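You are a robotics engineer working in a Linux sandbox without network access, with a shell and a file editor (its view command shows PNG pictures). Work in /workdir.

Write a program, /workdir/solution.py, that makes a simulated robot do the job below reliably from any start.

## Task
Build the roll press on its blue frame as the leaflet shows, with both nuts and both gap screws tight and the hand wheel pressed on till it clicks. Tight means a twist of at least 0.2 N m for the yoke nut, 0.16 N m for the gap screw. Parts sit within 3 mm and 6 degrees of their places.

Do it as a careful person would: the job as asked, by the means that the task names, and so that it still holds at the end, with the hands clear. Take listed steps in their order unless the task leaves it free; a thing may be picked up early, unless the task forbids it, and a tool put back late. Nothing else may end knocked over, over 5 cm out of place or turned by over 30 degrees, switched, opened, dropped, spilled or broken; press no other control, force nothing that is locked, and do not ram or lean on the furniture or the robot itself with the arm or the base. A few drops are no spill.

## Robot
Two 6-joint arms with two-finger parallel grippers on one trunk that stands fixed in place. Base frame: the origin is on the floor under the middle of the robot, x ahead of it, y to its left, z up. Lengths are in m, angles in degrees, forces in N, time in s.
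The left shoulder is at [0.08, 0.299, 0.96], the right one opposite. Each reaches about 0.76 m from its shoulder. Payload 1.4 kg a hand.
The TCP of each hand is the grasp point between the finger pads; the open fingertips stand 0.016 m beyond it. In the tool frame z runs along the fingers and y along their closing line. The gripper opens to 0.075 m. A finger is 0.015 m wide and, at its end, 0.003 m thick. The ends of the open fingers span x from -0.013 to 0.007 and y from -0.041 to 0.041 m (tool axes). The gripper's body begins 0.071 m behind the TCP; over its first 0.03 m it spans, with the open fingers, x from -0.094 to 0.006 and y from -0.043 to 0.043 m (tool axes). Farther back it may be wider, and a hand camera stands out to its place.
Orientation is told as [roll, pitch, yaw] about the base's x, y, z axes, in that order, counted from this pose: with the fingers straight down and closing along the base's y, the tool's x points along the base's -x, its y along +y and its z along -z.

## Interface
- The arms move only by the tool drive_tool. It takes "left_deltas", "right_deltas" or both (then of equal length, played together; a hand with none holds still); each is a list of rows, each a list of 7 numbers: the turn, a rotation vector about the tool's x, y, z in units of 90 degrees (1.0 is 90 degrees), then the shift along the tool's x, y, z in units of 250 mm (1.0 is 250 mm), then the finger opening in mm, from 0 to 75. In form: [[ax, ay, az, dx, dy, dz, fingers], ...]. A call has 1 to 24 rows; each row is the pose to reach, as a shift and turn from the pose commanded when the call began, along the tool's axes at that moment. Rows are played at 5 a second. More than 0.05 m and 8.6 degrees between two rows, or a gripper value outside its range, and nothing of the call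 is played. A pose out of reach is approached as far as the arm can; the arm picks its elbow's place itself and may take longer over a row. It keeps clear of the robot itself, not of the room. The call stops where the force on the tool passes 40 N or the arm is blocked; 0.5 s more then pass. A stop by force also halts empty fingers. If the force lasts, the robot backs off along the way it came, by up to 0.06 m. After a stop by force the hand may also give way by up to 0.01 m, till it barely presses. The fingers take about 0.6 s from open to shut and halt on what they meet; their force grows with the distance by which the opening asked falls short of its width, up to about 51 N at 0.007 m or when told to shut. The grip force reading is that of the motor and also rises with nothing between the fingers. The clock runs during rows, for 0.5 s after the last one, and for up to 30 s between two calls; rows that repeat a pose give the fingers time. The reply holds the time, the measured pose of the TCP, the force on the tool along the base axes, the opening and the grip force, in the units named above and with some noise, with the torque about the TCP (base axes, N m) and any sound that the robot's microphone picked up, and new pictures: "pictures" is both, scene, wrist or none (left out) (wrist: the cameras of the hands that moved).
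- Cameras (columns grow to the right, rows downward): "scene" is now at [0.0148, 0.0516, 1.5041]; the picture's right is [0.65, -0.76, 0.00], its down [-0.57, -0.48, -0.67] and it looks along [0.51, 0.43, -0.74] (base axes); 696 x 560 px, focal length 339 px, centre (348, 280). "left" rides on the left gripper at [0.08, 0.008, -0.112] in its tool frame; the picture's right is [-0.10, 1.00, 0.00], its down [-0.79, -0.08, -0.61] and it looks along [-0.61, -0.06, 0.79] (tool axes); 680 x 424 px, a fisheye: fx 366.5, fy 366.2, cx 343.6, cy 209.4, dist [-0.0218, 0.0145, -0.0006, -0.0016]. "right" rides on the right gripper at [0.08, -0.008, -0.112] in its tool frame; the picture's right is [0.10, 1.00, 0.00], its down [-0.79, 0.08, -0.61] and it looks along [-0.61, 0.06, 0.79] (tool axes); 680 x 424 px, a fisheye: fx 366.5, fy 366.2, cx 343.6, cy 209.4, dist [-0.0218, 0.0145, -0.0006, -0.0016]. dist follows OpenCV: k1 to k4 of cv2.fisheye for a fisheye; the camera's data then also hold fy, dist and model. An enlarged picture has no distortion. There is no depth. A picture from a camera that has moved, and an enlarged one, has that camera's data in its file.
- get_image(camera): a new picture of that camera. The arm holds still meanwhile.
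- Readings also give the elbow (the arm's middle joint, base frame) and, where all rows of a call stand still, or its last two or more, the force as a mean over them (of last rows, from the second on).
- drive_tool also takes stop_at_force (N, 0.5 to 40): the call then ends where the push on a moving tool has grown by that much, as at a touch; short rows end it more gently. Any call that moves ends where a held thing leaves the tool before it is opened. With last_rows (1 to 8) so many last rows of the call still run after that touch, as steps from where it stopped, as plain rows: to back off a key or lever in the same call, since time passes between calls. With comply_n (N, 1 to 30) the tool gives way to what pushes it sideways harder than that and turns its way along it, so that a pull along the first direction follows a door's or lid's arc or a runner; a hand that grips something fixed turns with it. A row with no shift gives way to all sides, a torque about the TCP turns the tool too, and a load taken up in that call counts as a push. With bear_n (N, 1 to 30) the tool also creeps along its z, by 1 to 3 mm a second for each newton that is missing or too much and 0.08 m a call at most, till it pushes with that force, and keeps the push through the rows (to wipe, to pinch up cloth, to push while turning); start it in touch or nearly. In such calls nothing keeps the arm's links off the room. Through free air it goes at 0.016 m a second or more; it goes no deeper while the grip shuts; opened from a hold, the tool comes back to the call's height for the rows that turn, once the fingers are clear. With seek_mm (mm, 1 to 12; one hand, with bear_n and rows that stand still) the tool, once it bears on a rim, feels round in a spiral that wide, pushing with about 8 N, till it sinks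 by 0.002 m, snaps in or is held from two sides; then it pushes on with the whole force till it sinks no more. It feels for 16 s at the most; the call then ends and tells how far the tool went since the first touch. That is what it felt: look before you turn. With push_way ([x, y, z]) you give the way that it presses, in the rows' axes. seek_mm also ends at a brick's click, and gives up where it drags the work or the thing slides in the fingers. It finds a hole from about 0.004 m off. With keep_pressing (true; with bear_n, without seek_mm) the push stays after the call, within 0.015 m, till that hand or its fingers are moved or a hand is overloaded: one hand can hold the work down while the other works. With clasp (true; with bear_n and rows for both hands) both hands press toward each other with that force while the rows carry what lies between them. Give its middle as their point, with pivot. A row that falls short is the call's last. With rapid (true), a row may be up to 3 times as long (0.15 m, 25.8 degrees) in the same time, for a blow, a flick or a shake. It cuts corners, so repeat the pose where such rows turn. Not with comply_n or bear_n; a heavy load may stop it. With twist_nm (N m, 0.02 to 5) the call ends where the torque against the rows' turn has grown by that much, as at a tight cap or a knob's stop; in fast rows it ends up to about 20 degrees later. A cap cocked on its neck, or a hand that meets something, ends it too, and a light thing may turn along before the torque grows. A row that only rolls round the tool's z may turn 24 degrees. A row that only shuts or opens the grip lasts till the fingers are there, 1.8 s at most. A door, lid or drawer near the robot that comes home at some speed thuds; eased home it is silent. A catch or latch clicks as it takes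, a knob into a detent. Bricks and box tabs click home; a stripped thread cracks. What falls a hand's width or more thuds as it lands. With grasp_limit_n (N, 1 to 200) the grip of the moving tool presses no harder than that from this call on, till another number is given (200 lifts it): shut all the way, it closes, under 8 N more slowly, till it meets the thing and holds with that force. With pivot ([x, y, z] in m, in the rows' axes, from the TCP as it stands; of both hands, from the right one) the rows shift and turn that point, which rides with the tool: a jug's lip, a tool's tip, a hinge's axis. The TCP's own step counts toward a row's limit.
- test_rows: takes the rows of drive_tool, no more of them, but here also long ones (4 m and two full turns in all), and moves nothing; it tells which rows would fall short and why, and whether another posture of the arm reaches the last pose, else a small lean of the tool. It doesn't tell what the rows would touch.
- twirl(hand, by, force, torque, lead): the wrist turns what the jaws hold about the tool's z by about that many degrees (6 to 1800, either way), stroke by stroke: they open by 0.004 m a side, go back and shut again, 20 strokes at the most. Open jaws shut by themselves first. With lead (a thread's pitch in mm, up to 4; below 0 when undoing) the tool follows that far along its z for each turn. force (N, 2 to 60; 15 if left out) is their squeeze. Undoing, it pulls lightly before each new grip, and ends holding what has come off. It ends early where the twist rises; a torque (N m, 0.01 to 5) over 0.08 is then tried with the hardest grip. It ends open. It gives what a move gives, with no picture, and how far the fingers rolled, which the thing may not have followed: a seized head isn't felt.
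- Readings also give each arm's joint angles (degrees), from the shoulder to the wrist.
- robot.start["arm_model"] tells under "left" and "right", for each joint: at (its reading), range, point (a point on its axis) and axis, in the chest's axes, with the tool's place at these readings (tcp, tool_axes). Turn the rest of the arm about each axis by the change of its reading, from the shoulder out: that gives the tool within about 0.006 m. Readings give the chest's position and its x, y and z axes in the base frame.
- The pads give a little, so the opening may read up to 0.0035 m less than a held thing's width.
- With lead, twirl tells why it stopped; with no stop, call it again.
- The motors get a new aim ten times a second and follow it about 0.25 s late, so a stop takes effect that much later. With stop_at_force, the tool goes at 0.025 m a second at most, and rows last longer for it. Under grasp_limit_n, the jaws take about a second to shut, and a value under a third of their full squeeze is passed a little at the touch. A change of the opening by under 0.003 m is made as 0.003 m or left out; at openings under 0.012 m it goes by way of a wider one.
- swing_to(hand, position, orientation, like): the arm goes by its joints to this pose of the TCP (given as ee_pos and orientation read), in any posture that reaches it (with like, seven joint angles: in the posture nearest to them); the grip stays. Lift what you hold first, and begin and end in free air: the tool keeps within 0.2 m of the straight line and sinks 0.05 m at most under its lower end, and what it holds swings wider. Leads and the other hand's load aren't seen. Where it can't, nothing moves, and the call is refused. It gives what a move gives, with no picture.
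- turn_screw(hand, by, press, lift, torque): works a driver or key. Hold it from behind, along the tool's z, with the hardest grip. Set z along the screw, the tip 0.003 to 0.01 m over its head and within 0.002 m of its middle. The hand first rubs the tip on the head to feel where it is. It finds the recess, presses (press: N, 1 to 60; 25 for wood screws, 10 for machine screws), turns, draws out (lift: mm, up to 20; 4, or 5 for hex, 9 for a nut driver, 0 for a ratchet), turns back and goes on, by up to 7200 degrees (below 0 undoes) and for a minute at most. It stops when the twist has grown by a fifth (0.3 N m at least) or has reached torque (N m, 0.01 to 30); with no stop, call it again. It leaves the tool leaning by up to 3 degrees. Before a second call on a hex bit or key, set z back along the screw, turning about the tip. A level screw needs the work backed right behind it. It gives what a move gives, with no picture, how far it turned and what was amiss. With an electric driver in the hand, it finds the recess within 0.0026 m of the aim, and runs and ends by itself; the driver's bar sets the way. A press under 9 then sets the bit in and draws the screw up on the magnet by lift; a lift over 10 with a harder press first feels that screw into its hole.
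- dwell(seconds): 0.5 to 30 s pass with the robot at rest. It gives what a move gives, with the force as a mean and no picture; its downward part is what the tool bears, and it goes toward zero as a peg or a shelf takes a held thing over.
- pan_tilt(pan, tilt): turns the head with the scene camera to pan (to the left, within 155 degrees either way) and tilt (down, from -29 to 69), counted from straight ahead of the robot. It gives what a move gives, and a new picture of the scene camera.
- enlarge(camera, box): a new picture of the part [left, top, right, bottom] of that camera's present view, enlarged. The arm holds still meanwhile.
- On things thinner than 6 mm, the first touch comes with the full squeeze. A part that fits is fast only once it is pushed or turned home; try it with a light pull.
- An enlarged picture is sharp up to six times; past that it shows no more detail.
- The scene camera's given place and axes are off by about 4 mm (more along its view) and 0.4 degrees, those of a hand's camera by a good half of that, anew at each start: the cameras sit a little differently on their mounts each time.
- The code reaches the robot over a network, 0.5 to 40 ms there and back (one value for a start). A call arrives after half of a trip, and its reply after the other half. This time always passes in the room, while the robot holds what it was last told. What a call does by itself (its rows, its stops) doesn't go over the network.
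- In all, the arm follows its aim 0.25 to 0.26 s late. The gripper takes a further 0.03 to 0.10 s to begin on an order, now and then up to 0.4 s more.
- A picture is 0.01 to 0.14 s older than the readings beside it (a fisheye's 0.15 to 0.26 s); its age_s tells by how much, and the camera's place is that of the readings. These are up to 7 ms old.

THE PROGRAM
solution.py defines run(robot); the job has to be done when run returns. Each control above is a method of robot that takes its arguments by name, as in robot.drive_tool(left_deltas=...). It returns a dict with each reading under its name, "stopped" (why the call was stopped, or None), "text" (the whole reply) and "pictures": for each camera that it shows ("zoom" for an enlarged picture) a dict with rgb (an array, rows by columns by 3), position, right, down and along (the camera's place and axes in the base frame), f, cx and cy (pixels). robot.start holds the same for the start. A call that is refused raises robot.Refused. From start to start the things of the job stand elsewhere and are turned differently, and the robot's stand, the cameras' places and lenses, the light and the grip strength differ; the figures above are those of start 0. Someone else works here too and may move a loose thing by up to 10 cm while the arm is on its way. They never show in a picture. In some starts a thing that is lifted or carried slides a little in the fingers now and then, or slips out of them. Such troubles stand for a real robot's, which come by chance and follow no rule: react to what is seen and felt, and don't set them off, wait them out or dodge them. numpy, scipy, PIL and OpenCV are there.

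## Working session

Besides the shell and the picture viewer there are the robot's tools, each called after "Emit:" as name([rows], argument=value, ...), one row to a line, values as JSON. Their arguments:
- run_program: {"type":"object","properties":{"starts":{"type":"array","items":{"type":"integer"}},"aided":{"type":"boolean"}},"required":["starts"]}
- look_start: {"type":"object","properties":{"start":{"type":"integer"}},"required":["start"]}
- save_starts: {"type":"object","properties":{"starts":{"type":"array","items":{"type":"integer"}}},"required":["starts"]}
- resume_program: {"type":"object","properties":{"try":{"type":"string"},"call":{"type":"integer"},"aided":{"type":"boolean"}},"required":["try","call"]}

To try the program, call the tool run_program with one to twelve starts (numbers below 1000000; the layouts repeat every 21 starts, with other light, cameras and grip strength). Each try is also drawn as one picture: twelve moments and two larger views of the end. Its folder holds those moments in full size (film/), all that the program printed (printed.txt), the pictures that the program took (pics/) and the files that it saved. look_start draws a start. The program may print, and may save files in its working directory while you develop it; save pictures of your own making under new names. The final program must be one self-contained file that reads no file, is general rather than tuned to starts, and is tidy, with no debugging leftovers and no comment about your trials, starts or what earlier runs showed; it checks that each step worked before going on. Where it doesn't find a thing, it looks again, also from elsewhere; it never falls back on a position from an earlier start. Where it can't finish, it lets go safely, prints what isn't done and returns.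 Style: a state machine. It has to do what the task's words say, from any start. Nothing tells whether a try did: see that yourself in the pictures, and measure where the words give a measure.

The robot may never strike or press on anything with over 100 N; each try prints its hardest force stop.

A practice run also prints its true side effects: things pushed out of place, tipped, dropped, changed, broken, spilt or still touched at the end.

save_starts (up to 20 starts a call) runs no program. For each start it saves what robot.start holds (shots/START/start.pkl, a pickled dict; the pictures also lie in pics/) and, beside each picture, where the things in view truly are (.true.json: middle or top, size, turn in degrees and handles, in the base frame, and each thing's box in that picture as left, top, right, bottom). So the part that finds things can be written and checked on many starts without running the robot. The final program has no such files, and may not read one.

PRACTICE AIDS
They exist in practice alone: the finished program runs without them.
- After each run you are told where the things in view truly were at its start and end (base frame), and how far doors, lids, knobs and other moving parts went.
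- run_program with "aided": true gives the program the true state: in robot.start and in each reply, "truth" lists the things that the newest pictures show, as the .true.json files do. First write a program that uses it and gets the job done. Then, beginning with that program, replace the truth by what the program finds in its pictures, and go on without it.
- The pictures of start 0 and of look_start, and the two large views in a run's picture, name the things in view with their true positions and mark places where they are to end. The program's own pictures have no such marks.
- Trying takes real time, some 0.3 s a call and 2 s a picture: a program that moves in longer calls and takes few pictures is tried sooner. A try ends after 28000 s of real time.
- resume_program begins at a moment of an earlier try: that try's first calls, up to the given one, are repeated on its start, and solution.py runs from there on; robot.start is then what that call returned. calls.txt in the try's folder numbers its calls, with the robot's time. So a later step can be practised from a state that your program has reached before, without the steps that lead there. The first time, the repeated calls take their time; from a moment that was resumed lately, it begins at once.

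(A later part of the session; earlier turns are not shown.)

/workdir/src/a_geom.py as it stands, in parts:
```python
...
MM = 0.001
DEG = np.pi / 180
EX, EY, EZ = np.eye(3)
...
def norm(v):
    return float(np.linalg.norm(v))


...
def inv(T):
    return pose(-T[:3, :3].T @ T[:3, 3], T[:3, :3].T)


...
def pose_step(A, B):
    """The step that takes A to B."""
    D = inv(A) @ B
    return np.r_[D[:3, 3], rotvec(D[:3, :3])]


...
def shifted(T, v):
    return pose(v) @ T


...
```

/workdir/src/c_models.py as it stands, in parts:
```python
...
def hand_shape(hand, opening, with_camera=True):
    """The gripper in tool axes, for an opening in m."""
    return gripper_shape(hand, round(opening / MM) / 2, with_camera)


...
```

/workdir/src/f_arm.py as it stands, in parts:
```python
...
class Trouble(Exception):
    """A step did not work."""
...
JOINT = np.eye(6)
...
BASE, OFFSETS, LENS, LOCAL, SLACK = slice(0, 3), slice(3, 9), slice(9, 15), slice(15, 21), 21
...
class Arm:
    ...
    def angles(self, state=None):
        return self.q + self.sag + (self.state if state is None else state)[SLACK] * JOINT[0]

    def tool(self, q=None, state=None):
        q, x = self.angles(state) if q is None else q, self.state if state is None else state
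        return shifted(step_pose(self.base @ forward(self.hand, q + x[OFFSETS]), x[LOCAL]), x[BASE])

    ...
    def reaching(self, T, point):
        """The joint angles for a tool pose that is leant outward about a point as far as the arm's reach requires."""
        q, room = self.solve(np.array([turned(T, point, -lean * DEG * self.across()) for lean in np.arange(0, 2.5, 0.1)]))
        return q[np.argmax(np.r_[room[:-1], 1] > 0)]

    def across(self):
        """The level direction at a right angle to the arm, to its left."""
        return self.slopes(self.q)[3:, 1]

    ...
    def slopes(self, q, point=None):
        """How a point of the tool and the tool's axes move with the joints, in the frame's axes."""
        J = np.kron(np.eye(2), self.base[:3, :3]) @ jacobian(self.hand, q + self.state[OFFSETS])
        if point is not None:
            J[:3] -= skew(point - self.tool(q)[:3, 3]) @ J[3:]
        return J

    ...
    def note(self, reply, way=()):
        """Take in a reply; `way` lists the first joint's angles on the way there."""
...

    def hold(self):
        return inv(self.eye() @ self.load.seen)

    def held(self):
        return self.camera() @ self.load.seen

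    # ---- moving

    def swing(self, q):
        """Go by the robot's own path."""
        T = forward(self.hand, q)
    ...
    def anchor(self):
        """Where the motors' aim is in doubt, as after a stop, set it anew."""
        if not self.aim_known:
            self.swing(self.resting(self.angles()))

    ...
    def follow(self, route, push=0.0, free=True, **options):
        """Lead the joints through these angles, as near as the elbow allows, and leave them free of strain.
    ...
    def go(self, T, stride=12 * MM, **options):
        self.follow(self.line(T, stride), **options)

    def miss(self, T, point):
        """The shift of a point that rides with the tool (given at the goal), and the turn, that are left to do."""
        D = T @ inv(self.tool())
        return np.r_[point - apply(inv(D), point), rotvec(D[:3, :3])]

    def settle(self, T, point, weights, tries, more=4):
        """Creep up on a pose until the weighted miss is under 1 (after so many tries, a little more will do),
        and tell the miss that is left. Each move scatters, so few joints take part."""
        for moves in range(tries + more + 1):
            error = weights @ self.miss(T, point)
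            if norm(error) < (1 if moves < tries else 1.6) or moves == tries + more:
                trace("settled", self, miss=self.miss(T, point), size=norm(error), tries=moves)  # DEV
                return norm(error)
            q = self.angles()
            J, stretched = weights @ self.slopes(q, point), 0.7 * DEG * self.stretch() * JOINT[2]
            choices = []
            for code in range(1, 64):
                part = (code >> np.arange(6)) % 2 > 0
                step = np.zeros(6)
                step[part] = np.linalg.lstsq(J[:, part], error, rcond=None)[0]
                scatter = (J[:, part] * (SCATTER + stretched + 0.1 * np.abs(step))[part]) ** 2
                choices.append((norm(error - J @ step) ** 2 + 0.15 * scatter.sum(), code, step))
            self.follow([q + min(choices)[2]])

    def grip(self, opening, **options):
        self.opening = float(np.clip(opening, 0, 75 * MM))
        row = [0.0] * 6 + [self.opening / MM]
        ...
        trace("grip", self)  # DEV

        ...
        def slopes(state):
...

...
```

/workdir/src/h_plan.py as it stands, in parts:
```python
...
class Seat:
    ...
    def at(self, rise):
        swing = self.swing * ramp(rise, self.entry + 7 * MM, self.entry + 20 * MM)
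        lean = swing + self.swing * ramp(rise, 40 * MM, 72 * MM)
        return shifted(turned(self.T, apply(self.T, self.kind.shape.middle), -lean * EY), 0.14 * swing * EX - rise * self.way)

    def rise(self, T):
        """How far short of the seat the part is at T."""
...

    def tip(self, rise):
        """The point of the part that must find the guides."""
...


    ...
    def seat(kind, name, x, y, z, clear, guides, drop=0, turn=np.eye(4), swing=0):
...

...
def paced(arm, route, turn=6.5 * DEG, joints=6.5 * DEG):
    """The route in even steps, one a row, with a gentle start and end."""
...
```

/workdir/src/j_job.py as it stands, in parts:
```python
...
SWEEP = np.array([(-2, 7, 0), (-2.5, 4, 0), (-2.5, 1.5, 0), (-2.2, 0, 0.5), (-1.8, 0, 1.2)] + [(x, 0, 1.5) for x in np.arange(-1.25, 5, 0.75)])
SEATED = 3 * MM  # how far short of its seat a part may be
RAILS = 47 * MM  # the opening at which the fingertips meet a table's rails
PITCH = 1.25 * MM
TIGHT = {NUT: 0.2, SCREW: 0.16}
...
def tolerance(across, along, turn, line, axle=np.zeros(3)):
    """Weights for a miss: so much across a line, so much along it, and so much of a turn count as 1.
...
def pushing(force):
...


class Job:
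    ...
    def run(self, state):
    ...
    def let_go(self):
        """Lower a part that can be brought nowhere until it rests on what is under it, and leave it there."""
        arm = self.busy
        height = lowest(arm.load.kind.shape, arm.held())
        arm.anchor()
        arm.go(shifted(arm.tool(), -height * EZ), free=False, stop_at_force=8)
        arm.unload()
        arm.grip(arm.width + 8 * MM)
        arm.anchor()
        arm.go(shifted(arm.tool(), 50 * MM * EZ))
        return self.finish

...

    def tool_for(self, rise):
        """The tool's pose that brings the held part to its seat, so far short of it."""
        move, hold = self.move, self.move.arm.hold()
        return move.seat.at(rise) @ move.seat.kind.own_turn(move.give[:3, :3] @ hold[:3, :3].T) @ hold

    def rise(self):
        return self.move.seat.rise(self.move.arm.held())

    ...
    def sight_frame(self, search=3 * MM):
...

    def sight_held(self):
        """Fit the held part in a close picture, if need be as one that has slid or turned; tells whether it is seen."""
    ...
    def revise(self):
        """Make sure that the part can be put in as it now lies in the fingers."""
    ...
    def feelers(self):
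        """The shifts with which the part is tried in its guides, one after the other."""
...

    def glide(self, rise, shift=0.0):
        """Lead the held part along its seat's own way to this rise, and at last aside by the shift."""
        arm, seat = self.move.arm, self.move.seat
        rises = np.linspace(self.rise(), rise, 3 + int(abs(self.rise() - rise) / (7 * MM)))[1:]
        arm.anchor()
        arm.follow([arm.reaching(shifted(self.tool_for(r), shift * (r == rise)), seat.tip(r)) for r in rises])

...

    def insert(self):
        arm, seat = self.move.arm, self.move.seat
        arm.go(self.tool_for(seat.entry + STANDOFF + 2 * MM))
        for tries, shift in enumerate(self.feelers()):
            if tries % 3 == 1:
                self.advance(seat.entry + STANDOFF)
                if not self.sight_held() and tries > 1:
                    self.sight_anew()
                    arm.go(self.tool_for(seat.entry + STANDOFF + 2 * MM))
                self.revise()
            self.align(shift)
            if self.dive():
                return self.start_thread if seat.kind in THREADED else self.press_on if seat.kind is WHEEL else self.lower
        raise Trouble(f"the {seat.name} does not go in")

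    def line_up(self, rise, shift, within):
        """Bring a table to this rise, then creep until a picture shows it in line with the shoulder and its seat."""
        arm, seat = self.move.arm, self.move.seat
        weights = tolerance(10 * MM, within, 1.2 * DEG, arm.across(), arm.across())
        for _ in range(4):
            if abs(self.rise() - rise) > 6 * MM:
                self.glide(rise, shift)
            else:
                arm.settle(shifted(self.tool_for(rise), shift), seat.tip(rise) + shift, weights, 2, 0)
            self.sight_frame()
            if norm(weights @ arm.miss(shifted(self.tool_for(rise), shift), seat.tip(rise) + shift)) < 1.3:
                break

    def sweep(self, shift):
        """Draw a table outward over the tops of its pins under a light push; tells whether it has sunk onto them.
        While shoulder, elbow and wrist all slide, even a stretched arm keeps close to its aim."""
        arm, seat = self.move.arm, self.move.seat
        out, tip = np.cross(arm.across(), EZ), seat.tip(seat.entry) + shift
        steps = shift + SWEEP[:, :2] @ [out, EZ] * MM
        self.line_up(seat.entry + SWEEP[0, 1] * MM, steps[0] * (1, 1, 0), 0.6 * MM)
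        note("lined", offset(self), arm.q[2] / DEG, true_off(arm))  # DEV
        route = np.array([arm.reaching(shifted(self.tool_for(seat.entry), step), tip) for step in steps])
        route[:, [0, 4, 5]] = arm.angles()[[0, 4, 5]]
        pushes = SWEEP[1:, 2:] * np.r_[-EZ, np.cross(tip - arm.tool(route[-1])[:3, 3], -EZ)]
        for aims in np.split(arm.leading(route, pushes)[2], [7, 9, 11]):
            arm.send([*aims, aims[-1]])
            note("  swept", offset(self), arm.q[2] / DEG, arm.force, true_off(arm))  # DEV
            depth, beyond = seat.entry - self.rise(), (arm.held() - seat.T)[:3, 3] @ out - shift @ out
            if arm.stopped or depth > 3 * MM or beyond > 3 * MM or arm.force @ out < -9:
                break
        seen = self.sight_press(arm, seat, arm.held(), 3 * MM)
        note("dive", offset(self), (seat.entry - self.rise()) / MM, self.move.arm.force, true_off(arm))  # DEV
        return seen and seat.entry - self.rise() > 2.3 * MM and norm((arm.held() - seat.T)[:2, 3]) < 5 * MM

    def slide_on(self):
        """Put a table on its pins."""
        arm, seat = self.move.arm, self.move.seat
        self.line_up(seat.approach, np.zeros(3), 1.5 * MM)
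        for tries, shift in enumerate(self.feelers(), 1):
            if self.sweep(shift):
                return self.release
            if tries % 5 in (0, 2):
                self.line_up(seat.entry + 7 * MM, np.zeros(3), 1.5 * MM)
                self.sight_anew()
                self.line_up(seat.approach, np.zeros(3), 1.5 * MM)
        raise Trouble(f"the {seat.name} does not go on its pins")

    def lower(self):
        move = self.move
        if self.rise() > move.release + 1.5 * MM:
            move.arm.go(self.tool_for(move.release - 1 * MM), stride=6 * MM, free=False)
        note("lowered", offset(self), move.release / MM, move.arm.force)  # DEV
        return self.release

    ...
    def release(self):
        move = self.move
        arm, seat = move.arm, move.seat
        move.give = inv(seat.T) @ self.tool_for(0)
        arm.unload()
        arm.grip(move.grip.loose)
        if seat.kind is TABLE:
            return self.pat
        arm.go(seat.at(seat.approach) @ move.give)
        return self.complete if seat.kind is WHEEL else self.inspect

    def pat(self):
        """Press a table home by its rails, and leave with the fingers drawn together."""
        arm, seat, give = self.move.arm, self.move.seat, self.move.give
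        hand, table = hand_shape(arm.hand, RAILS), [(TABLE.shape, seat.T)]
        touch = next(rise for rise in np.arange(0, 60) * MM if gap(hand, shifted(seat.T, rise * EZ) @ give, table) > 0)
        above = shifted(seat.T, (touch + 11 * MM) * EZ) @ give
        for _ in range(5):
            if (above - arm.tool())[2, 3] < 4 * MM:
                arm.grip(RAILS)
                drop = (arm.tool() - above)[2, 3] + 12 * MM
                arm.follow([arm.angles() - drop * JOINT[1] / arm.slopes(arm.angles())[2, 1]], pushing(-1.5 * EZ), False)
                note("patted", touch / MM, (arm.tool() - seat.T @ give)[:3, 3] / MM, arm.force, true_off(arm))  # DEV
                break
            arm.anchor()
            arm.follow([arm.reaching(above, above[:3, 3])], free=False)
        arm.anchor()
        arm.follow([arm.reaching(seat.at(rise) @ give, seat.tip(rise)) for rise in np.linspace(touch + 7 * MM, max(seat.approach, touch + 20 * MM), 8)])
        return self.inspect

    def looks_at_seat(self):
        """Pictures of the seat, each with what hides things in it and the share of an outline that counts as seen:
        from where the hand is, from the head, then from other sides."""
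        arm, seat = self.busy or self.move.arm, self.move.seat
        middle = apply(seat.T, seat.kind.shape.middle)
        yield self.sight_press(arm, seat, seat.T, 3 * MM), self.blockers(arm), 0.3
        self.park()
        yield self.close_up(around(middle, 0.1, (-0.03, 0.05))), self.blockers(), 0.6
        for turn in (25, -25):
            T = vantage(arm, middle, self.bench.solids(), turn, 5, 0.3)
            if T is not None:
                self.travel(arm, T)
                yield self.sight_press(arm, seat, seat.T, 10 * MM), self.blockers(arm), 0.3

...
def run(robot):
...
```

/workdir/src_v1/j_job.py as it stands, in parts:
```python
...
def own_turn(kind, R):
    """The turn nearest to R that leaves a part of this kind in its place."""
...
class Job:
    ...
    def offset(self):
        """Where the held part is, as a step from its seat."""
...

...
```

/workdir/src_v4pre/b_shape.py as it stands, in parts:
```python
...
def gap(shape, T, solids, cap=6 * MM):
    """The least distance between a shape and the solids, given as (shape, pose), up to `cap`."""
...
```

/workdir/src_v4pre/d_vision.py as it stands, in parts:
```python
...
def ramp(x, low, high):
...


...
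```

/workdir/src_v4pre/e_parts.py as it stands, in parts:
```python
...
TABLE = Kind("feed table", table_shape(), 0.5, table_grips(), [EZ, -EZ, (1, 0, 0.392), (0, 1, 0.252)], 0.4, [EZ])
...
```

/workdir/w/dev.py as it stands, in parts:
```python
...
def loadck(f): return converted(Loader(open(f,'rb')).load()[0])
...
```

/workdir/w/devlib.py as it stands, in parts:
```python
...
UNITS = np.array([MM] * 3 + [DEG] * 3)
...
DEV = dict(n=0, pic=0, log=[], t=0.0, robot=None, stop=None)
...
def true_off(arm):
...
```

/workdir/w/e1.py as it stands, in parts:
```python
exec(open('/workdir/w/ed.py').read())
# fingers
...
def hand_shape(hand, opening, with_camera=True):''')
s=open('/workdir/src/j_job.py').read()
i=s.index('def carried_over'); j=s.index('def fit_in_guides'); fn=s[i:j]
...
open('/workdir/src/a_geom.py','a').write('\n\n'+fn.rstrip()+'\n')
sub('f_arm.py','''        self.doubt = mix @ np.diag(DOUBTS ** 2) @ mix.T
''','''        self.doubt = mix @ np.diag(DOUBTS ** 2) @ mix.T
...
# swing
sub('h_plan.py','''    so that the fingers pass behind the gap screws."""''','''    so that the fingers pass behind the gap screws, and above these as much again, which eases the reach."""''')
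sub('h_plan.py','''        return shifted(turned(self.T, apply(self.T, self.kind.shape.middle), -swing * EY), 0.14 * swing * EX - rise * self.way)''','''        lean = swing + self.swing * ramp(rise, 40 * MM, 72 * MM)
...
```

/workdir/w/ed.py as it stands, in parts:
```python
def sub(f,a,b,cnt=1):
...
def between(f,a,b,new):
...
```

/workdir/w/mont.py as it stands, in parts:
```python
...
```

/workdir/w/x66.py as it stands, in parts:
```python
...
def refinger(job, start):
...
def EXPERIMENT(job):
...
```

View /workdir/runs/059_start234/film.png

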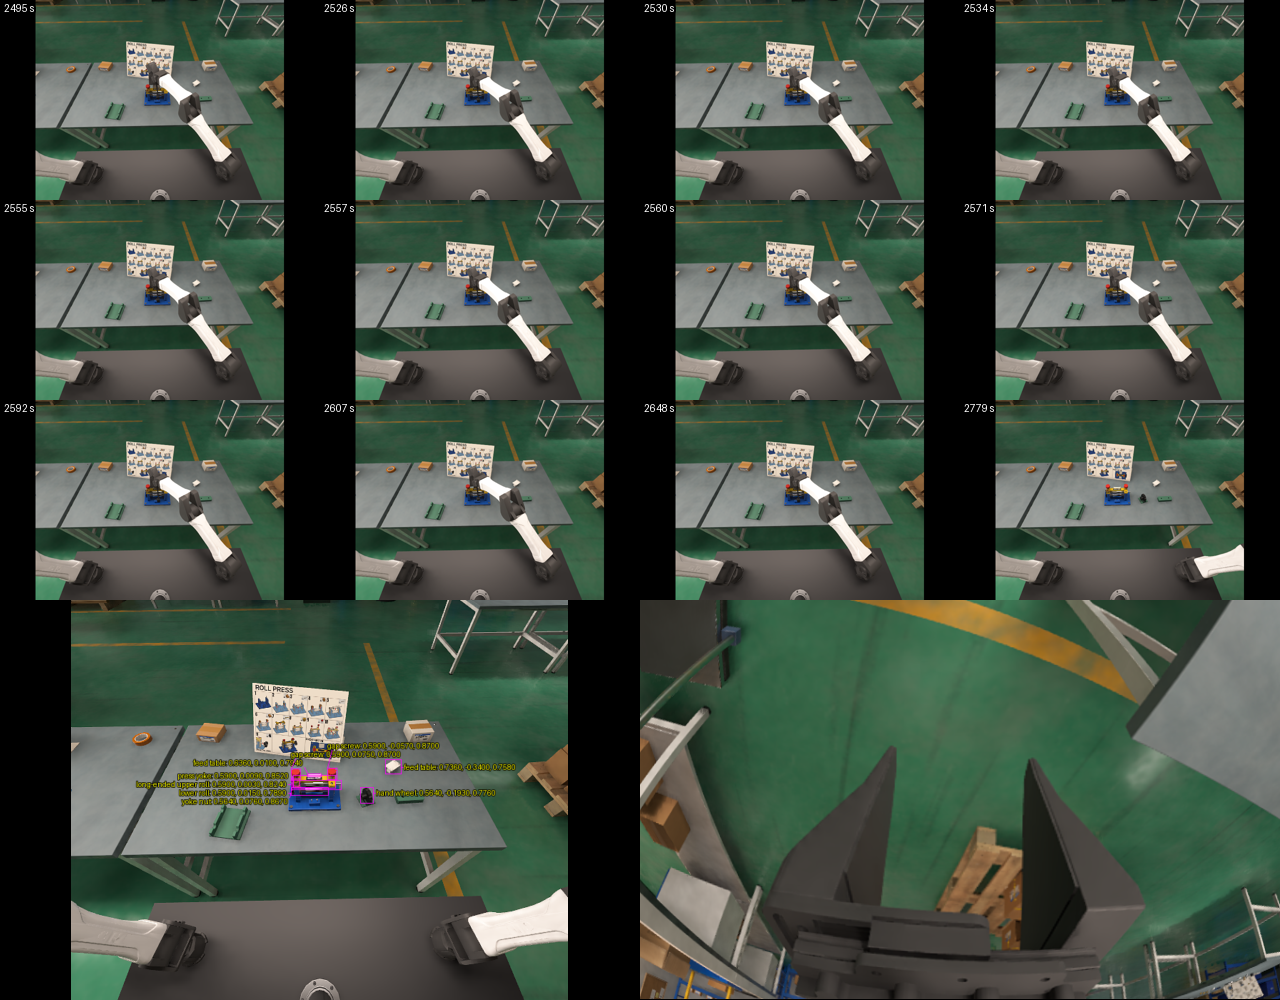

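```bash
cd /workdir; export OMP_NUM_THREADS=1; cat > w/t100.py <<'E'
exec(open('/workdir/w/dev.py').read())
r=sys.argv[1]; job=loadck(f'/workdir/runs/{r}/{sys.argv[2]}'); arm,seat,give=job.move.arm,job.move.seat,job.move.give
L=pickle.load(open(f'/workdir/runs/{r}/log.pkl','rb')); ac=arm.across(); out=np.cross(ac,EZ)
def o(T):
    D=T@inv(give); p=(D-seat.T)[:3,3]/MM; s=pose_step(seat.T,D)/UNITS
    return 'r%5.1f l%5.1f z%5.1f  %4.1f %4.1f %4.1f'%(p@out,p@ac,p[2],*s[3:])
for e in L:
    if int(sys.argv[3])<=e['n']<=int(sys.argv[4]) and e['tag'] in('follow','locate'):
        T=arm.tool(e['angles'],e['state'])
        print(e['n'],e['tag'][:3],o(T),'|',o(arm.tool(e['route'][-1],e['state'])) if 'route' in e else '','| J3 %.0f'%(e['q'][2]/DEG),'sl %.2f'%(e['state'][SLACK]/DEG),'Fl %.1f'%(e['wrench'][:3]@ac),'gap %.1f'%(gap(hand_shape(arm.hand,e['width']),T,job.bench.press)/MM), (np.degrees(e['route'][-1]-e['route'][0]).round(1) if 'route' in e else ''))
E
python3 w/t100.py 059_start234 c1371_pat.ck 1244 1336
```

```text
1244 loc r 10.5 l -7.7 z 70.3  -0.6 -6.6 -0.0 |  | J3 41 sl -0.20 Fl -0.3 gap 6.0 
1246 fol r  2.7 l  1.5 z 19.5   0.7 -0.9  0.5 | r -1.9 l  0.0 z 16.7   0.0  0.0 -0.0 | J3 42 sl 0.18 Fl 1.5 gap 1.7 [-0.6  4.7 -0.6  2.4 -3.2  2.9]
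1248 loc r  2.8 l  1.5 z 19.6   0.7 -0.9  0.5 |  | J3 42 sl 0.18 Fl 0.3 gap 1.7 
1249 fol r -1.9 l  0.9 z 12.7   0.4 -0.0  0.2 | r -2.3 l -0.1 z 17.1   0.1  0.0  0.0 | J3 43 sl 0.12 Fl 0.4 gap 2.5 [0.  0.  0.  1.3 0.4 0.3]
1250 fol r -1.8 l  0.9 z 12.0   0.4 -0.1  0.2 | r -2.4 l -0.0 z 16.6   0.2 -0.2  0.0 | J3 43 sl 0.09 Fl 0.2 gap 2.3 [ 0.  -0.4  0.   0.4  0.3  0. ]
1252 loc r -1.9 l  0.9 z 12.0   0.4 -0.0  0.2 |  | J3 43 sl 0.10 Fl -0.0 gap 2.3 
1253 fol r -2.2 l  1.0 z 11.9   0.5 -0.3  0.2 | r -2.4 l -0.0 z 16.6   0.2 -0.2 -0.0 | J3 44 sl 0.01 Fl 0.3 gap 2.2 [ 0.  -0.6  0.   0.5  0.3  0. ]
1254 fol r -1.7 l  1.1 z 12.3   0.7 -0.6  0.2 | r -2.8 l -0.0 z 16.5   0.3 -0.4 -0.0 | J3 45 sl 0.04 Fl 0.1 gap 2.2 [ 0.  -0.5  0.   0.5  0.3  0. ]
1256 loc r -1.7 l  1.2 z 12.1   0.8 -0.6  0.3 |  | J3 45 sl 0.06 Fl -0.5 gap 2.2 
1257 fol r -1.8 l  2.2 z 12.3   1.0 -0.5  0.5 | r -3.0 l -0.1 z 16.5   0.4 -0.5 -0.0 | J3 46 sl 0.12 Fl -0.6 gap 2.0 [ 0.  -0.6  0.   0.8  0.4  0. ]
1258 fol r -0.8 l  3.0 z 12.7   1.1 -0.3  0.6 | r -3.0 l -0.1 z 16.8   0.4 -0.5 -0.0 | J3 45 sl 0.13 Fl 0.3 gap 2.5 [ 0.   0.  -1.1  1.5  0.7  0. ]
1260 loc r -0.7 l  2.9 z 12.8   1.1 -0.4  0.6 |  | J3 45 sl 0.12 Fl -0.1 gap 2.6 
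1271 loc r  1.7 l  3.9 z  7.2   0.4  1.2  0.6 |  | J3 36 sl 0.05 Fl 0.2 gap 0.3 
1273 fol r -1.5 l -2.1 z 13.6  -0.5 -0.1 -0.4 | r -1.8 l  0.0 z 16.5  -0.0  0.0 -0.0 | J3 39 sl 0.05 Fl 0.1 gap 1.9 [ 0.  -2.3  3.6 -2.2  1.2 -0.2]
1275 loc r -1.7 l -2.1 z 13.0  -0.5 -0.1 -0.4 |  | J3 39 sl 0.04 Fl 0.1 gap 1.9 
1276 fol r -0.7 l  3.1 z 18.1   0.9  0.1  0.4 | r -1.9 l  0.0 z 16.7  -0.0  0.0 -0.0 | J3 40 sl 0.01 Fl 1.0 gap 1.4 [ 0.  -1.2  1.   0.  -0.6  0. ]
1278 loc r -0.7 l  3.1 z 17.9   0.9  0.1  0.4 |  | J3 41 sl 0.01 Fl 0.6 gap 1.5 
1279 fol r -1.0 l  1.1 z 18.0   0.4 -0.1  0.0 | r -1.9 l  0.0 z 16.6  -0.1  0.0 -0.0 | J3 41 sl 0.01 Fl -0.4 gap 2.6 [ 0.   0.2  0.   0.2  0.9 -0.3]
1280 fol r -1.4 l  1.0 z 18.0   0.3 -0.0  0.0 | r -2.4 l  0.0 z 17.6  -0.1  0.1 -0.0 | J3 41 sl -0.03 Fl 0.7 gap 2.4 [ 0.   0.   0.   0.3  0.3 -0.2]
1282 loc r -1.4 l  1.0 z 18.0   0.3 -0.0  0.0 |  | J3 41 sl -0.04 Fl 0.7 gap 2.4 
1283 fol r -3.4 l -1.6 z 10.7  -0.7 -0.4 -0.7 | r -2.1 l -0.0 z 16.7  -0.4 -0.2 -0.2 | J3 42 sl -0.21 Fl 1.0 gap 1.4 [ 0.   0.2  0.   0.   0.7 -0.4]
1284 fol r -4.4 l  2.9 z 15.8  -0.1  0.1  0.0 | r -2.4 l  0.0 z 16.6  -0.2 -0.5 -0.4 | J3 43 sl -0.21 Fl 0.2 gap 1.5 [ 0.  -0.6  0.   0.3 -0.5  0. ]
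1286 loc r -4.4 l  2.9 z 15.7  -0.1  0.1  0.0 |  | J3 43 sl -0.21 Fl -0.1 gap 1.5 
1297 loc r -0.0 l  3.9 z  7.2  -0.5  0.8  0.0 |  | J3 36 sl -0.16 Fl -0.2 gap -0.2 
1300 fol r -5.2 l  1.2 z 12.5   0.0  0.5  0.5 | r -1.6 l -0.3 z 16.3  -0.0 -0.0 -0.0 | J3 43 sl 0.06 Fl 0.5 gap 2.0 [-0.4 -2.3  3.6 -2.3 -0.2 -0.3]
1301 loc r -5.2 l  1.2 z 12.5   0.0  0.5  0.5 |  | J3 43 sl 0.06 Fl 0.5 gap 2.0 
1302 fol r -2.4 l -0.6 z 10.6   0.1 -0.2 -0.3 | r -2.0 l -0.1 z 16.6  -0.0  0.0 -0.0 | J3 44 sl -0.21 Fl -0.5 gap 1.6 [ 0.1 -0.4 -0.5  0.6  0.6  0.3]
1304 loc r -2.7 l -0.5 z 10.5   0.0 -0.2 -0.3 |  | J3 44 sl -0.19 Fl -0.7 gap 1.6 
1309 loc r -0.2 l  0.2 z  6.6   0.0  0.1 -0.2 |  | J3 42 sl -0.11 Fl -0.4 gap 0.2 
1311 fol r -2.7 l  1.3 z 13.4   0.1  0.3  0.3 | r -2.0 l -0.0 z 16.5  -0.0 -0.0 -0.0 | J3 43 sl -0.12 Fl 0.1 gap 2.8 [-0.  -1.3  1.   0.1 -0.1 -0.3]
1313 loc r -2.6 l  1.3 z 13.3   0.1  0.3  0.3 |  | J3 43 sl -0.13 Fl -0.2 gap 2.8 
1314 fol r -2.2 l  1.1 z 11.7   0.0  0.2  0.3 | r -2.2 l -0.0 z 16.6  -0.0 -0.2  0.0 | J3 43 sl -0.14 Fl 0.5 gap 2.7 [ 0.  -0.5  0.   0.2  0.5  0. ]
1315 fol r -2.9 l  1.0 z 11.4  -0.0  0.2  0.3 | r -2.1 l -0.0 z 16.6  -0.1 -0.1  0.1 | J3 43 sl -0.01 Fl 0.2 gap 2.5 [ 0.  -0.5  0.   0.3  0.4  0. ]
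1317 loc r -2.9 l  1.1 z 11.3  -0.0  0.3  0.3 |  | J3 43 sl -0.00 Fl -0.4 gap 2.4 
1318 fol r -2.3 l  1.4 z 11.6  -0.0  0.2  0.3 | r -2.2 l -0.0 z 16.6  -0.1 -0.2  0.0 | J3 43 sl -0.00 Fl 0.5 gap 2.8 [ 0.  -0.5  0.   0.2  0.4  0. ]
1319 fol r -3.1 l  1.4 z 11.5   0.0  0.2  0.3 | r -2.1 l -0.1 z 16.6  -0.1 -0.1  0.0 | J3 44 sl -0.09 Fl -0.4 gap 2.0 [ 0.  -0.5  0.   0.2  0.4  0. ]
1321 loc r -3.1 l  1.4 z 11.3   0.0  0.2  0.3 |  | J3 44 sl -0.09 Fl -0.4 gap 2.0 
1322 fol r -1.8 l  1.4 z 11.8   0.2 -0.1  0.3 | r -2.2 l -0.1 z 16.6  -0.1 -0.2  0.0 | J3 44 sl -0.02 Fl 0.9 gap 2.7 [ 0.  -0.5  0.   0.2  0.5  0. ]
1323 fol r -2.0 l  1.6 z 12.0   0.4 -0.3  0.4 | r -2.4 l -0.1 z 16.6  -0.0 -0.3  0.0 | J3 45 sl 0.04 Fl -0.8 gap 2.1 [ 0.  -0.5  0.   0.4  0.4  0. ]
1325 loc r -2.0 l  1.6 z 11.8   0.4 -0.3  0.4 |  | J3 45 sl 0.04 Fl -0.0 gap 2.2 
1330 loc r  0.1 l  1.2 z  5.9   0.1  0.1  0.3 |  | J3 43 sl -0.09 Fl -0.1 gap -0.1 
1332 fol r -0.5 l  0.8 z 12.9   0.2  0.3 -0.9 | r -0.0 l -0.1 z 16.5  -0.0 -0.0 -0.0 | J3 40 sl -0.21 Fl 1.1 gap 3.3 [-0.  -0.2 -1.3  1.5  0.3  0.1]
1334 loc r -0.9 l  0.6 z 12.9   0.1  0.3 -0.8 |  | J3 41 sl -0.21 Fl -0.2 gap 3.1 
1336 fol r  3.1 l -4.6 z 33.0  -1.0 -5.0  0.2 | r 10.7 l -6.9 z 72.2  -0.0 -8.0 -0.0 | J3 50 sl -0.20 Fl -0.2 gap -0.3 [ 0.6 -9.1  8.6 -8.1  3.  -3.9]
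```

```bash
cd /workdir; export OMP_NUM_THREADS=1; cat > w/t101.py <<'E'
import pickle,numpy as np,sys
np.set_printoptions(precision=2,suppress=True,linewidth=190)
L=pickle.load(open(f'/workdir/runs/{sys.argv[1]}/log.pkl','rb'))
a,b=int(sys.argv[2]),int(sys.argv[3]); D=np.degrees
f=lambda v:' '.join('%5.2f'%x if abs(x)>0.005 else '    .' for x in v)
for e in L:
    if a<=e['n']<=b and e['tag']=='follow':
        r=e['route']; t=D(e['trims']); print(e['n'],len(r),'w',f(D(r[-1]-r[0])[:5]),'|g',f(D(e['angles']-r[0])[:5]),'|up',f(t[0,:5]),'|dn',f(t[1,:5]))
E
python3 w/t101.py 059_start234 1244 1336
```

```text
1246 10 w -0.60  4.66 -0.61  2.38 -3.17 |g -0.55  4.29  0.03  0.85 -3.54 |up -0.02 -0.01 -0.57  0.09  0.18 |dn  0.04 -0.42 -0.11  0.23  0.01
1249 2 w     .     .     .  1.31  0.40 |g     . -0.07  1.20 -0.03  0.09 |up -0.02  0.05 -0.57  0.16  0.18 |dn  0.03 -0.42 -0.21  0.23  0.07
1250 2 w     . -0.42     .  0.37  0.30 |g     .     .  0.18 -0.21  0.01 |up -0.02  0.05 -0.57  0.36  0.28 |dn  0.03 -0.42 -0.21  0.23  0.07
1253 2 w     . -0.58     .  0.48  0.35 |g     . -0.74  1.45 -1.03  0.02 |up -0.02  0.05 -0.57  0.53  0.41 |dn  0.03 -0.59 -0.21  0.23  0.07
1254 2 w     . -0.50     .  0.45  0.33 |g     . -0.46  1.00 -0.92 -0.02 |up -0.02  0.05 -0.57  0.70  0.56 |dn  0.03 -0.53 -0.21  0.23  0.07
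1257 2 w     . -0.55     .  0.80  0.41 |g     . -0.53  0.97 -0.51 -0.29 |up -0.02  0.05 -0.57  0.88  0.72 |dn  0.03 -0.55 -0.21  0.23  0.07
1258 2 w     .     . -1.10  1.46  0.70 |g     .  0.40 -0.93  0.58 -0.24 |up -0.02  0.05 -0.57  1.07  0.91 |dn  0.03 -0.56 -0.21  0.23  0.07
1273 3 w  0.01 -2.28  3.58 -2.21  1.15 |g     . -1.46  2.62 -1.89  1.77 |up -0.02  0.05 -0.57  1.20  1.09 |dn  0.03 -0.56 -0.27  0.23  0.07
1276 3 w  0.01 -1.24  1.01  0.04 -0.60 |g     . -1.64  1.51 -0.36 -1.49 |up -0.02  0.05 -0.51  1.20  1.02 |dn  0.03 -0.63 -0.27  0.19  0.07
1279 2 w     .  0.15     .  0.17  0.93 |g     . -0.02  0.09  0.02  0.67 |up -0.02  0.05 -0.58  1.20  1.02 |dn  0.03 -0.57 -0.27  0.25  0.14
1280 2 w     .     .     .  0.27  0.26 |g     . -0.13  0.25 -0.07  0.03 |up -0.02  0.13 -0.58  1.20  1.10 |dn  0.03 -0.57 -0.27  0.25  0.14
1283 2 w     .  0.17     .     .  0.67 |g  0.03  0.08  1.58 -1.42  1.32 |up -0.02  0.13 -0.58  1.20  1.20 |dn  0.03 -0.57 -0.27  0.25  0.14
1284 2 w     . -0.62     .  0.26 -0.51 |g  0.11 -0.93  0.50  0.50 -1.00 |up -0.02  0.16 -0.58  1.20  1.04 |dn  0.03 -0.57 -0.27  0.25  0.14
1300 3 w -0.38 -2.35  3.61 -2.34 -0.23 |g -0.38 -3.33  6.22 -3.65 -0.77 |up -0.02  0.16 -0.58  1.12  1.04 |dn  0.03 -0.47 -0.27  0.25  0.31
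1302 3 w  0.07 -0.40 -0.48  0.57  0.61 |g  0.08 -0.58  1.35 -1.24  0.86 |up -0.02  0.16 -0.66  1.12  1.04 |dn  0.01 -0.39 -0.27  0.33  0.39
1311 4 w -0.02 -1.30  1.00  0.09 -0.09 |g     . -1.25  1.50 -0.31 -0.46 |up -0.02  0.16 -0.75  1.12  1.00 |dn  0.01 -0.35 -0.27  0.42  0.39
1314 2 w     . -0.55     .  0.18  0.45 |g     .  0.15 -0.45  0.23  0.08 |up -0.02  0.16 -0.83  1.12  1.00 |dn  0.01 -0.36 -0.27  0.49  0.45
1315 2 w     . -0.49     .  0.28  0.36 |g     . -0.17  0.38 -0.14  0.04 |up -0.02  0.16 -0.83  1.10  1.12 |dn  0.01 -0.53 -0.27  0.49  0.45
1318 2 w     . -0.54     .  0.16  0.43 |g     .  0.13 -0.40  0.21 -0.01 |up -0.02  0.16 -0.83  1.20  1.20 |dn  0.01 -0.63 -0.27  0.49  0.45
1319 2 w     . -0.49     .  0.24  0.42 |g     . -0.44  0.92 -0.50 -0.02 |up -0.02  0.16 -0.83  1.18  1.20 |dn  0.01 -0.80 -0.27  0.49  0.45
1322 2 w     . -0.53     .  0.19  0.47 |g     . -0.26  0.51 -0.61  0.02 |up -0.02  0.16 -0.83  1.20  1.20 |dn  0.01 -0.81 -0.27  0.49  0.45
1323 2 w     . -0.50     .  0.42  0.44 |g     . -0.58  1.22 -0.92 -0.08 |up -0.02  0.16 -0.83  1.20  1.20 |dn  0.01 -0.91 -0.27  0.49  0.45
1332 4 w -0.04 -0.21 -1.27  1.50  0.28 |g  0.03  0.57 -2.26  2.32  0.66 |up -0.02  0.16 -0.83  1.20  1.20 |dn  0.01 -0.88 -0.27  0.49  0.45
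1336 11 w  0.65 -9.10  8.57 -8.11  3.05 |g  0.60 -6.06  9.70 -9.00  2.32 |up -0.02  0.16 -0.83  1.13  1.14 |dn  0.01 -0.95 -0.20  0.49  0.45
```

```bash
cd /workdir; cat > w/e2.py <<'E'
exec(open('/workdir/w/ed.py').read())
sub('h_plan.py','self.entry + 7 * MM, self.entry + 20 * MM','self.entry + 7.5 * MM, self.entry + 11 * MM')
sub('f_arm.py','+ 0.15 * scatter.sum(), code, step))','+ 0.15 * scatter.sum() + 0.03 * part.sum(), code, step))')
between('j_job.py','SWEEP = ','SEATED =','''SWEEP = np.array([(1, 7, 0), (-0.5, 5, 0), (-1.7, 2.5, 0), (-1.7, 0.5, 0), (-1.3, 0, 0.5), (-0.9, 0, 1.1)]
                 + [(x, 0, 1.3) for x in np.arange(-0.25, 7, 0.75)])
''')
between('j_job.py','    def tool_for(self, rise):','    def rise(self):','''    def hold(self):
        """The tool's pose in the axes of the held part, as that is to be turned in its seat."""
        hold = self.move.arm.hold()
        return self.move.seat.kind.own_turn(self.move.give[:3, :3] @ hold[:3, :3].T) @ hold

    def tool_for(self, rise):
        """The tool's pose that brings the held part to its seat, so far short of it."""
        return self.move.seat.at(rise) @ self.hold()

''')
sub('j_job.py','''            arm.anchor()
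            arm.go(move.seat.at(move.seat.approach) @ move.give, free=False)
''','''            self.glide(move.seat.approach, move.give)
''')
between('j_job.py','    def glide(self','    def insert(self):','''    def glide(self, rise, hold, shift=np.zeros(3)):
        """Lead the hand along the seat's own way, until a part so held is at this rise and so far aside."""
        arm, seat = self.move.arm, self.move.seat
        rises = np.linspace(seat.rise(arm.tool() @ inv(hold)), rise, 50)
        route = [arm.reaching(shifted(seat.at(r), shift * ramp(-abs(r - rise), -3 * MM, 0)) @ hold, seat.tip(r)) for r in rises]
        arm.anchor()
        arm.follow(paced(arm, route, 1.3 * DEG, GLIDE_PACE))

    def sight_anew(self):
        """Draw the part back to where it is well seen, and see how it lies in the fingers."""
        self.line_up(self.move.seat.approach, np.zeros(3), 3 * MM)
        self.sight_held()
        self.revise()

''')
between('j_job.py','    def line_up(self','    def sweep(self','''    def line_up(self, rise, shift, within):
        """Bring the part about to this rise, until a picture shows it in line with the shoulder and its seat."""
        arm, seat = self.move.arm, self.move.seat
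        weights = tolerance(40 * MM, within, 1.2 * DEG, arm.across(), arm.across())
        T, point = shifted(self.tool_for(rise), shift), seat.tip(rise) + shift
        for _ in range(5):
            if abs(self.rise() - rise) > 3.5 * MM + within:
                self.glide(rise, self.hold(), shift)
            else:
                arm.settle(T, point, weights, 1, 0)
            self.sight_frame()
            if norm(weights @ arm.miss(T, point)) < 1.3 and abs(self.rise() - rise) < 10 * MM:
                break

''')
sub('j_job.py','[7, 9, 11]','[7, 10, 13]')
sub('j_job.py','depth > 3 * MM or beyond > 3 * MM or arm.force @ out < -9','depth > 5.5 * MM or beyond > 5.5 * MM or arm.force @ out < -10')
between('j_job.py','    def slide_on(self','    def lower(self','''    def slide_on(self):
        """Put a table on its pins."""
        for tries, shift in enumerate(self.feelers()):
            if tries % 5 == 2:
                self.sight_anew()
            if self.sweep(shift):
                return self.release
        raise Trouble(f"the {self.move.seat.name} does not go on its pins")

''')
sub('j_job.py','move.give = inv(seat.T) @ self.tool_for(0)','move.give = self.hold()')
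between('j_job.py','    def pat(self','    def looks_at_seat','''    def pat(self):
        """Draw the fingers together over a table, press it home by its rails, and leave."""
        arm, seat, give = self.move.arm, self.move.seat, self.move.give
        hand, aside = hand_shape(arm.hand, RAILS), np.sign(seat.T[0, 3]) * 3 * MM * EX
        poses = [shifted(seat.T, aside + rise * MM * EZ) @ give for rise in range(60)]
        touch = next(T for T in poses if gap(hand, T, [(TABLE.shape, seat.T)]) > 0)
        for lift in np.array([6, 11, 16, 21]) * MM:
            arm.anchor()
            arm.follow([arm.reaching(shifted(touch, lift * EZ), touch[:3, 3])], pushing(EZ), False)
            arm.grip(RAILS)
            if arm.width < RAILS + 2 * MM:
                drop = max(0.0, (arm.tool() - touch)[2, 3]) + 1 * MM
                arm.follow([arm.angles() - drop * JOINT[1] / arm.slopes(arm.angles())[2, 1]], pushing(-1.3 * EZ), False)
                note("patted", lift / MM, drop / MM, (arm.tool() - touch)[:3, 3] / MM, arm.force, true_off(arm))  # DEV
                break
            arm.grip(self.move.grip.loose)
        self.glide(max(seat.approach, seat.rise(touch @ inv(give)) + 20 * MM), give)
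        return self.inspect

''')
sub('j_job.py','''PITCH = 1.25''','''GLIDE_PACE = np.array([1, 0.9, 2, 1.5, 2, 2]) * DEG  # of the joints, in a row
PITCH = 1.25''')
E
python3 w/e2.py; cat > w/x67.py <<'E'
exec(open('/workdir/w/x66.py').read().split('def EXPERIMENT')[0])
E
python3 - <<'E'
s=open('/workdir/w/x66.py').read().split('def EXPERIMENT')[0]
s+='''def EXPERIMENT(job):
    DEV["aided"] = True
    refinger(job, 223 if DEV["n"] < 1000 else 234)
    arm, seat = job.move.arm, job.move.seat
    job.sight_frame(); job.sight_anew()
    note("TOP", offset(job), arm.q[2] / DEG, true_off(arm))
    ok = job.sweep(np.zeros(3)); note("RESULT", bool(ok))
    job.sight_anew()
    note("TOP", offset(job), arm.q[2] / DEG, true_off(arm))
    global STOP
    STOP = lambda job, name: name == "choose" and job.seats[0].name.startswith("hand")
    job.run(job.slide_on)
'''
open('/workdir/w/x67.py','w').write(s)
E
python3 w/build.py resume=045_start223:895 x=w/x67.py; sed -n '/def insert/,/def line_up/p' src/j_job.py
```

```text
/workdir/runs/045_start223/c0895_insert.ck
    def insert(self):
        arm, seat = self.move.arm, self.move.seat
        arm.go(self.tool_for(seat.entry + STANDOFF + 2 * MM))
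        for tries, shift in enumerate(self.feelers()):
            if tries % 3 == 1:
                self.advance(seat.entry + STANDOFF)
                if not self.sight_held() and tries > 1:
                    self.sight_anew()
                    arm.go(self.tool_for(seat.entry + STANDOFF + 2 * MM))
                self.revise()
            self.align(shift)
            if self.dive():
                return self.start_thread if seat.kind in THREADED else self.press_on if seat.kind is WHEEL else self.lower
        raise Trouble(f"the {seat.name} does not go in")

    def line_up(self, rise, shift, within):
```

```bash
cd /workdir; tail -3 solution.py; ls runs | tail -3; grep -n "def glide" -A8 src/j_job.py; grep -c "def pat" solution.py
```

```text
    global STOP
    STOP = lambda job, name: name == "choose" and job.seats[0].name.startswith("hand")
    job.run(job.slide_on)
056_start234
057_start234
059_start234
486:    def glide(self, rise, hold, shift=np.zeros(3)):
487-        """Lead the hand along the seat's own way, until a part so held is at this rise and so far aside."""
488-        arm, seat = self.move.arm, self.move.seat
489-        rises = np.linspace(seat.rise(arm.tool() @ inv(hold)), rise, 50)
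490-        route = [arm.reaching(shifted(seat.at(r), shift * ramp(-abs(r - rise), -3 * MM, 0)) @ hold, seat.tip(r)) for r in rises]
491-        arm.anchor()
492-        arm.follow(paced(arm, route, 1.3 * DEG, GLIDE_PACE))
493-
494-    def sight_anew(self):
2
```

```bash
cd /workdir && ls runs | tail -5 && cat w/x67.py && wc -l src/*.py solution.py
```

```text
054_start234
055_start234
056_start234
057_start234
059_start234
import sys as _s
def refinger(job, start):
    st = pickle.load(open(f"/workdir/shots/{start}/start.pkl", "rb"))
    for a in job.arms:
        b = Arm(type("R", (), dict(start=st)), a.hand); b.stand(a.base)
        H = np.eye(len(DOUBTS))[LENS]; K = a.doubt @ H.T @ np.linalg.inv(H @ a.doubt @ H.T + b.doubt[LENS, LENS])
        note("lens", a.hand, a.state[LENS] / UNITS, b.state[LENS] / UNITS)
        a.state = a.state + K @ (b.state[LENS] - a.state[LENS]); a.doubt = a.doubt - K @ H @ a.doubt
        a.bend = a.q[2]
    arm, move = job.move.arm, job.move
    d = pose_step(move.take, arm.hold()); note("hold", d / UNITS)
    arm.take(TABLE, step_pose(move.take, d * (1, 0, 1, 0, 1, 0)))
def EXPERIMENT(job):
    DEV["aided"] = True
    refinger(job, 223 if DEV["n"] < 1000 else 234)
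    arm, seat = job.move.arm, job.move.seat
    job.sight_frame(); job.sight_anew()
    note("TOP", offset(job), arm.q[2] / DEG, true_off(arm))
    ok = job.sweep(np.zeros(3)); note("RESULT", bool(ok))
    job.sight_anew()
    note("TOP", offset(job), arm.q[2] / DEG, true_off(arm))
    global STOP
    STOP = lambda job, name: name == "choose" and job.seats[0].name.startswith("hand")
    job.run(job.slide_on)
    88 src/a_geom.py
   193 src/b_shape.py
   195 src/c_models.py
   257 src/d_vision.py
    83 src/e_arm.py
   122 src/e_parts.py
   339 src/f_arm.py
   238 src/g_find.py
   376 src/h_plan.py
   775 src/j_job.py
  2843 solution.py
  5509 total
```

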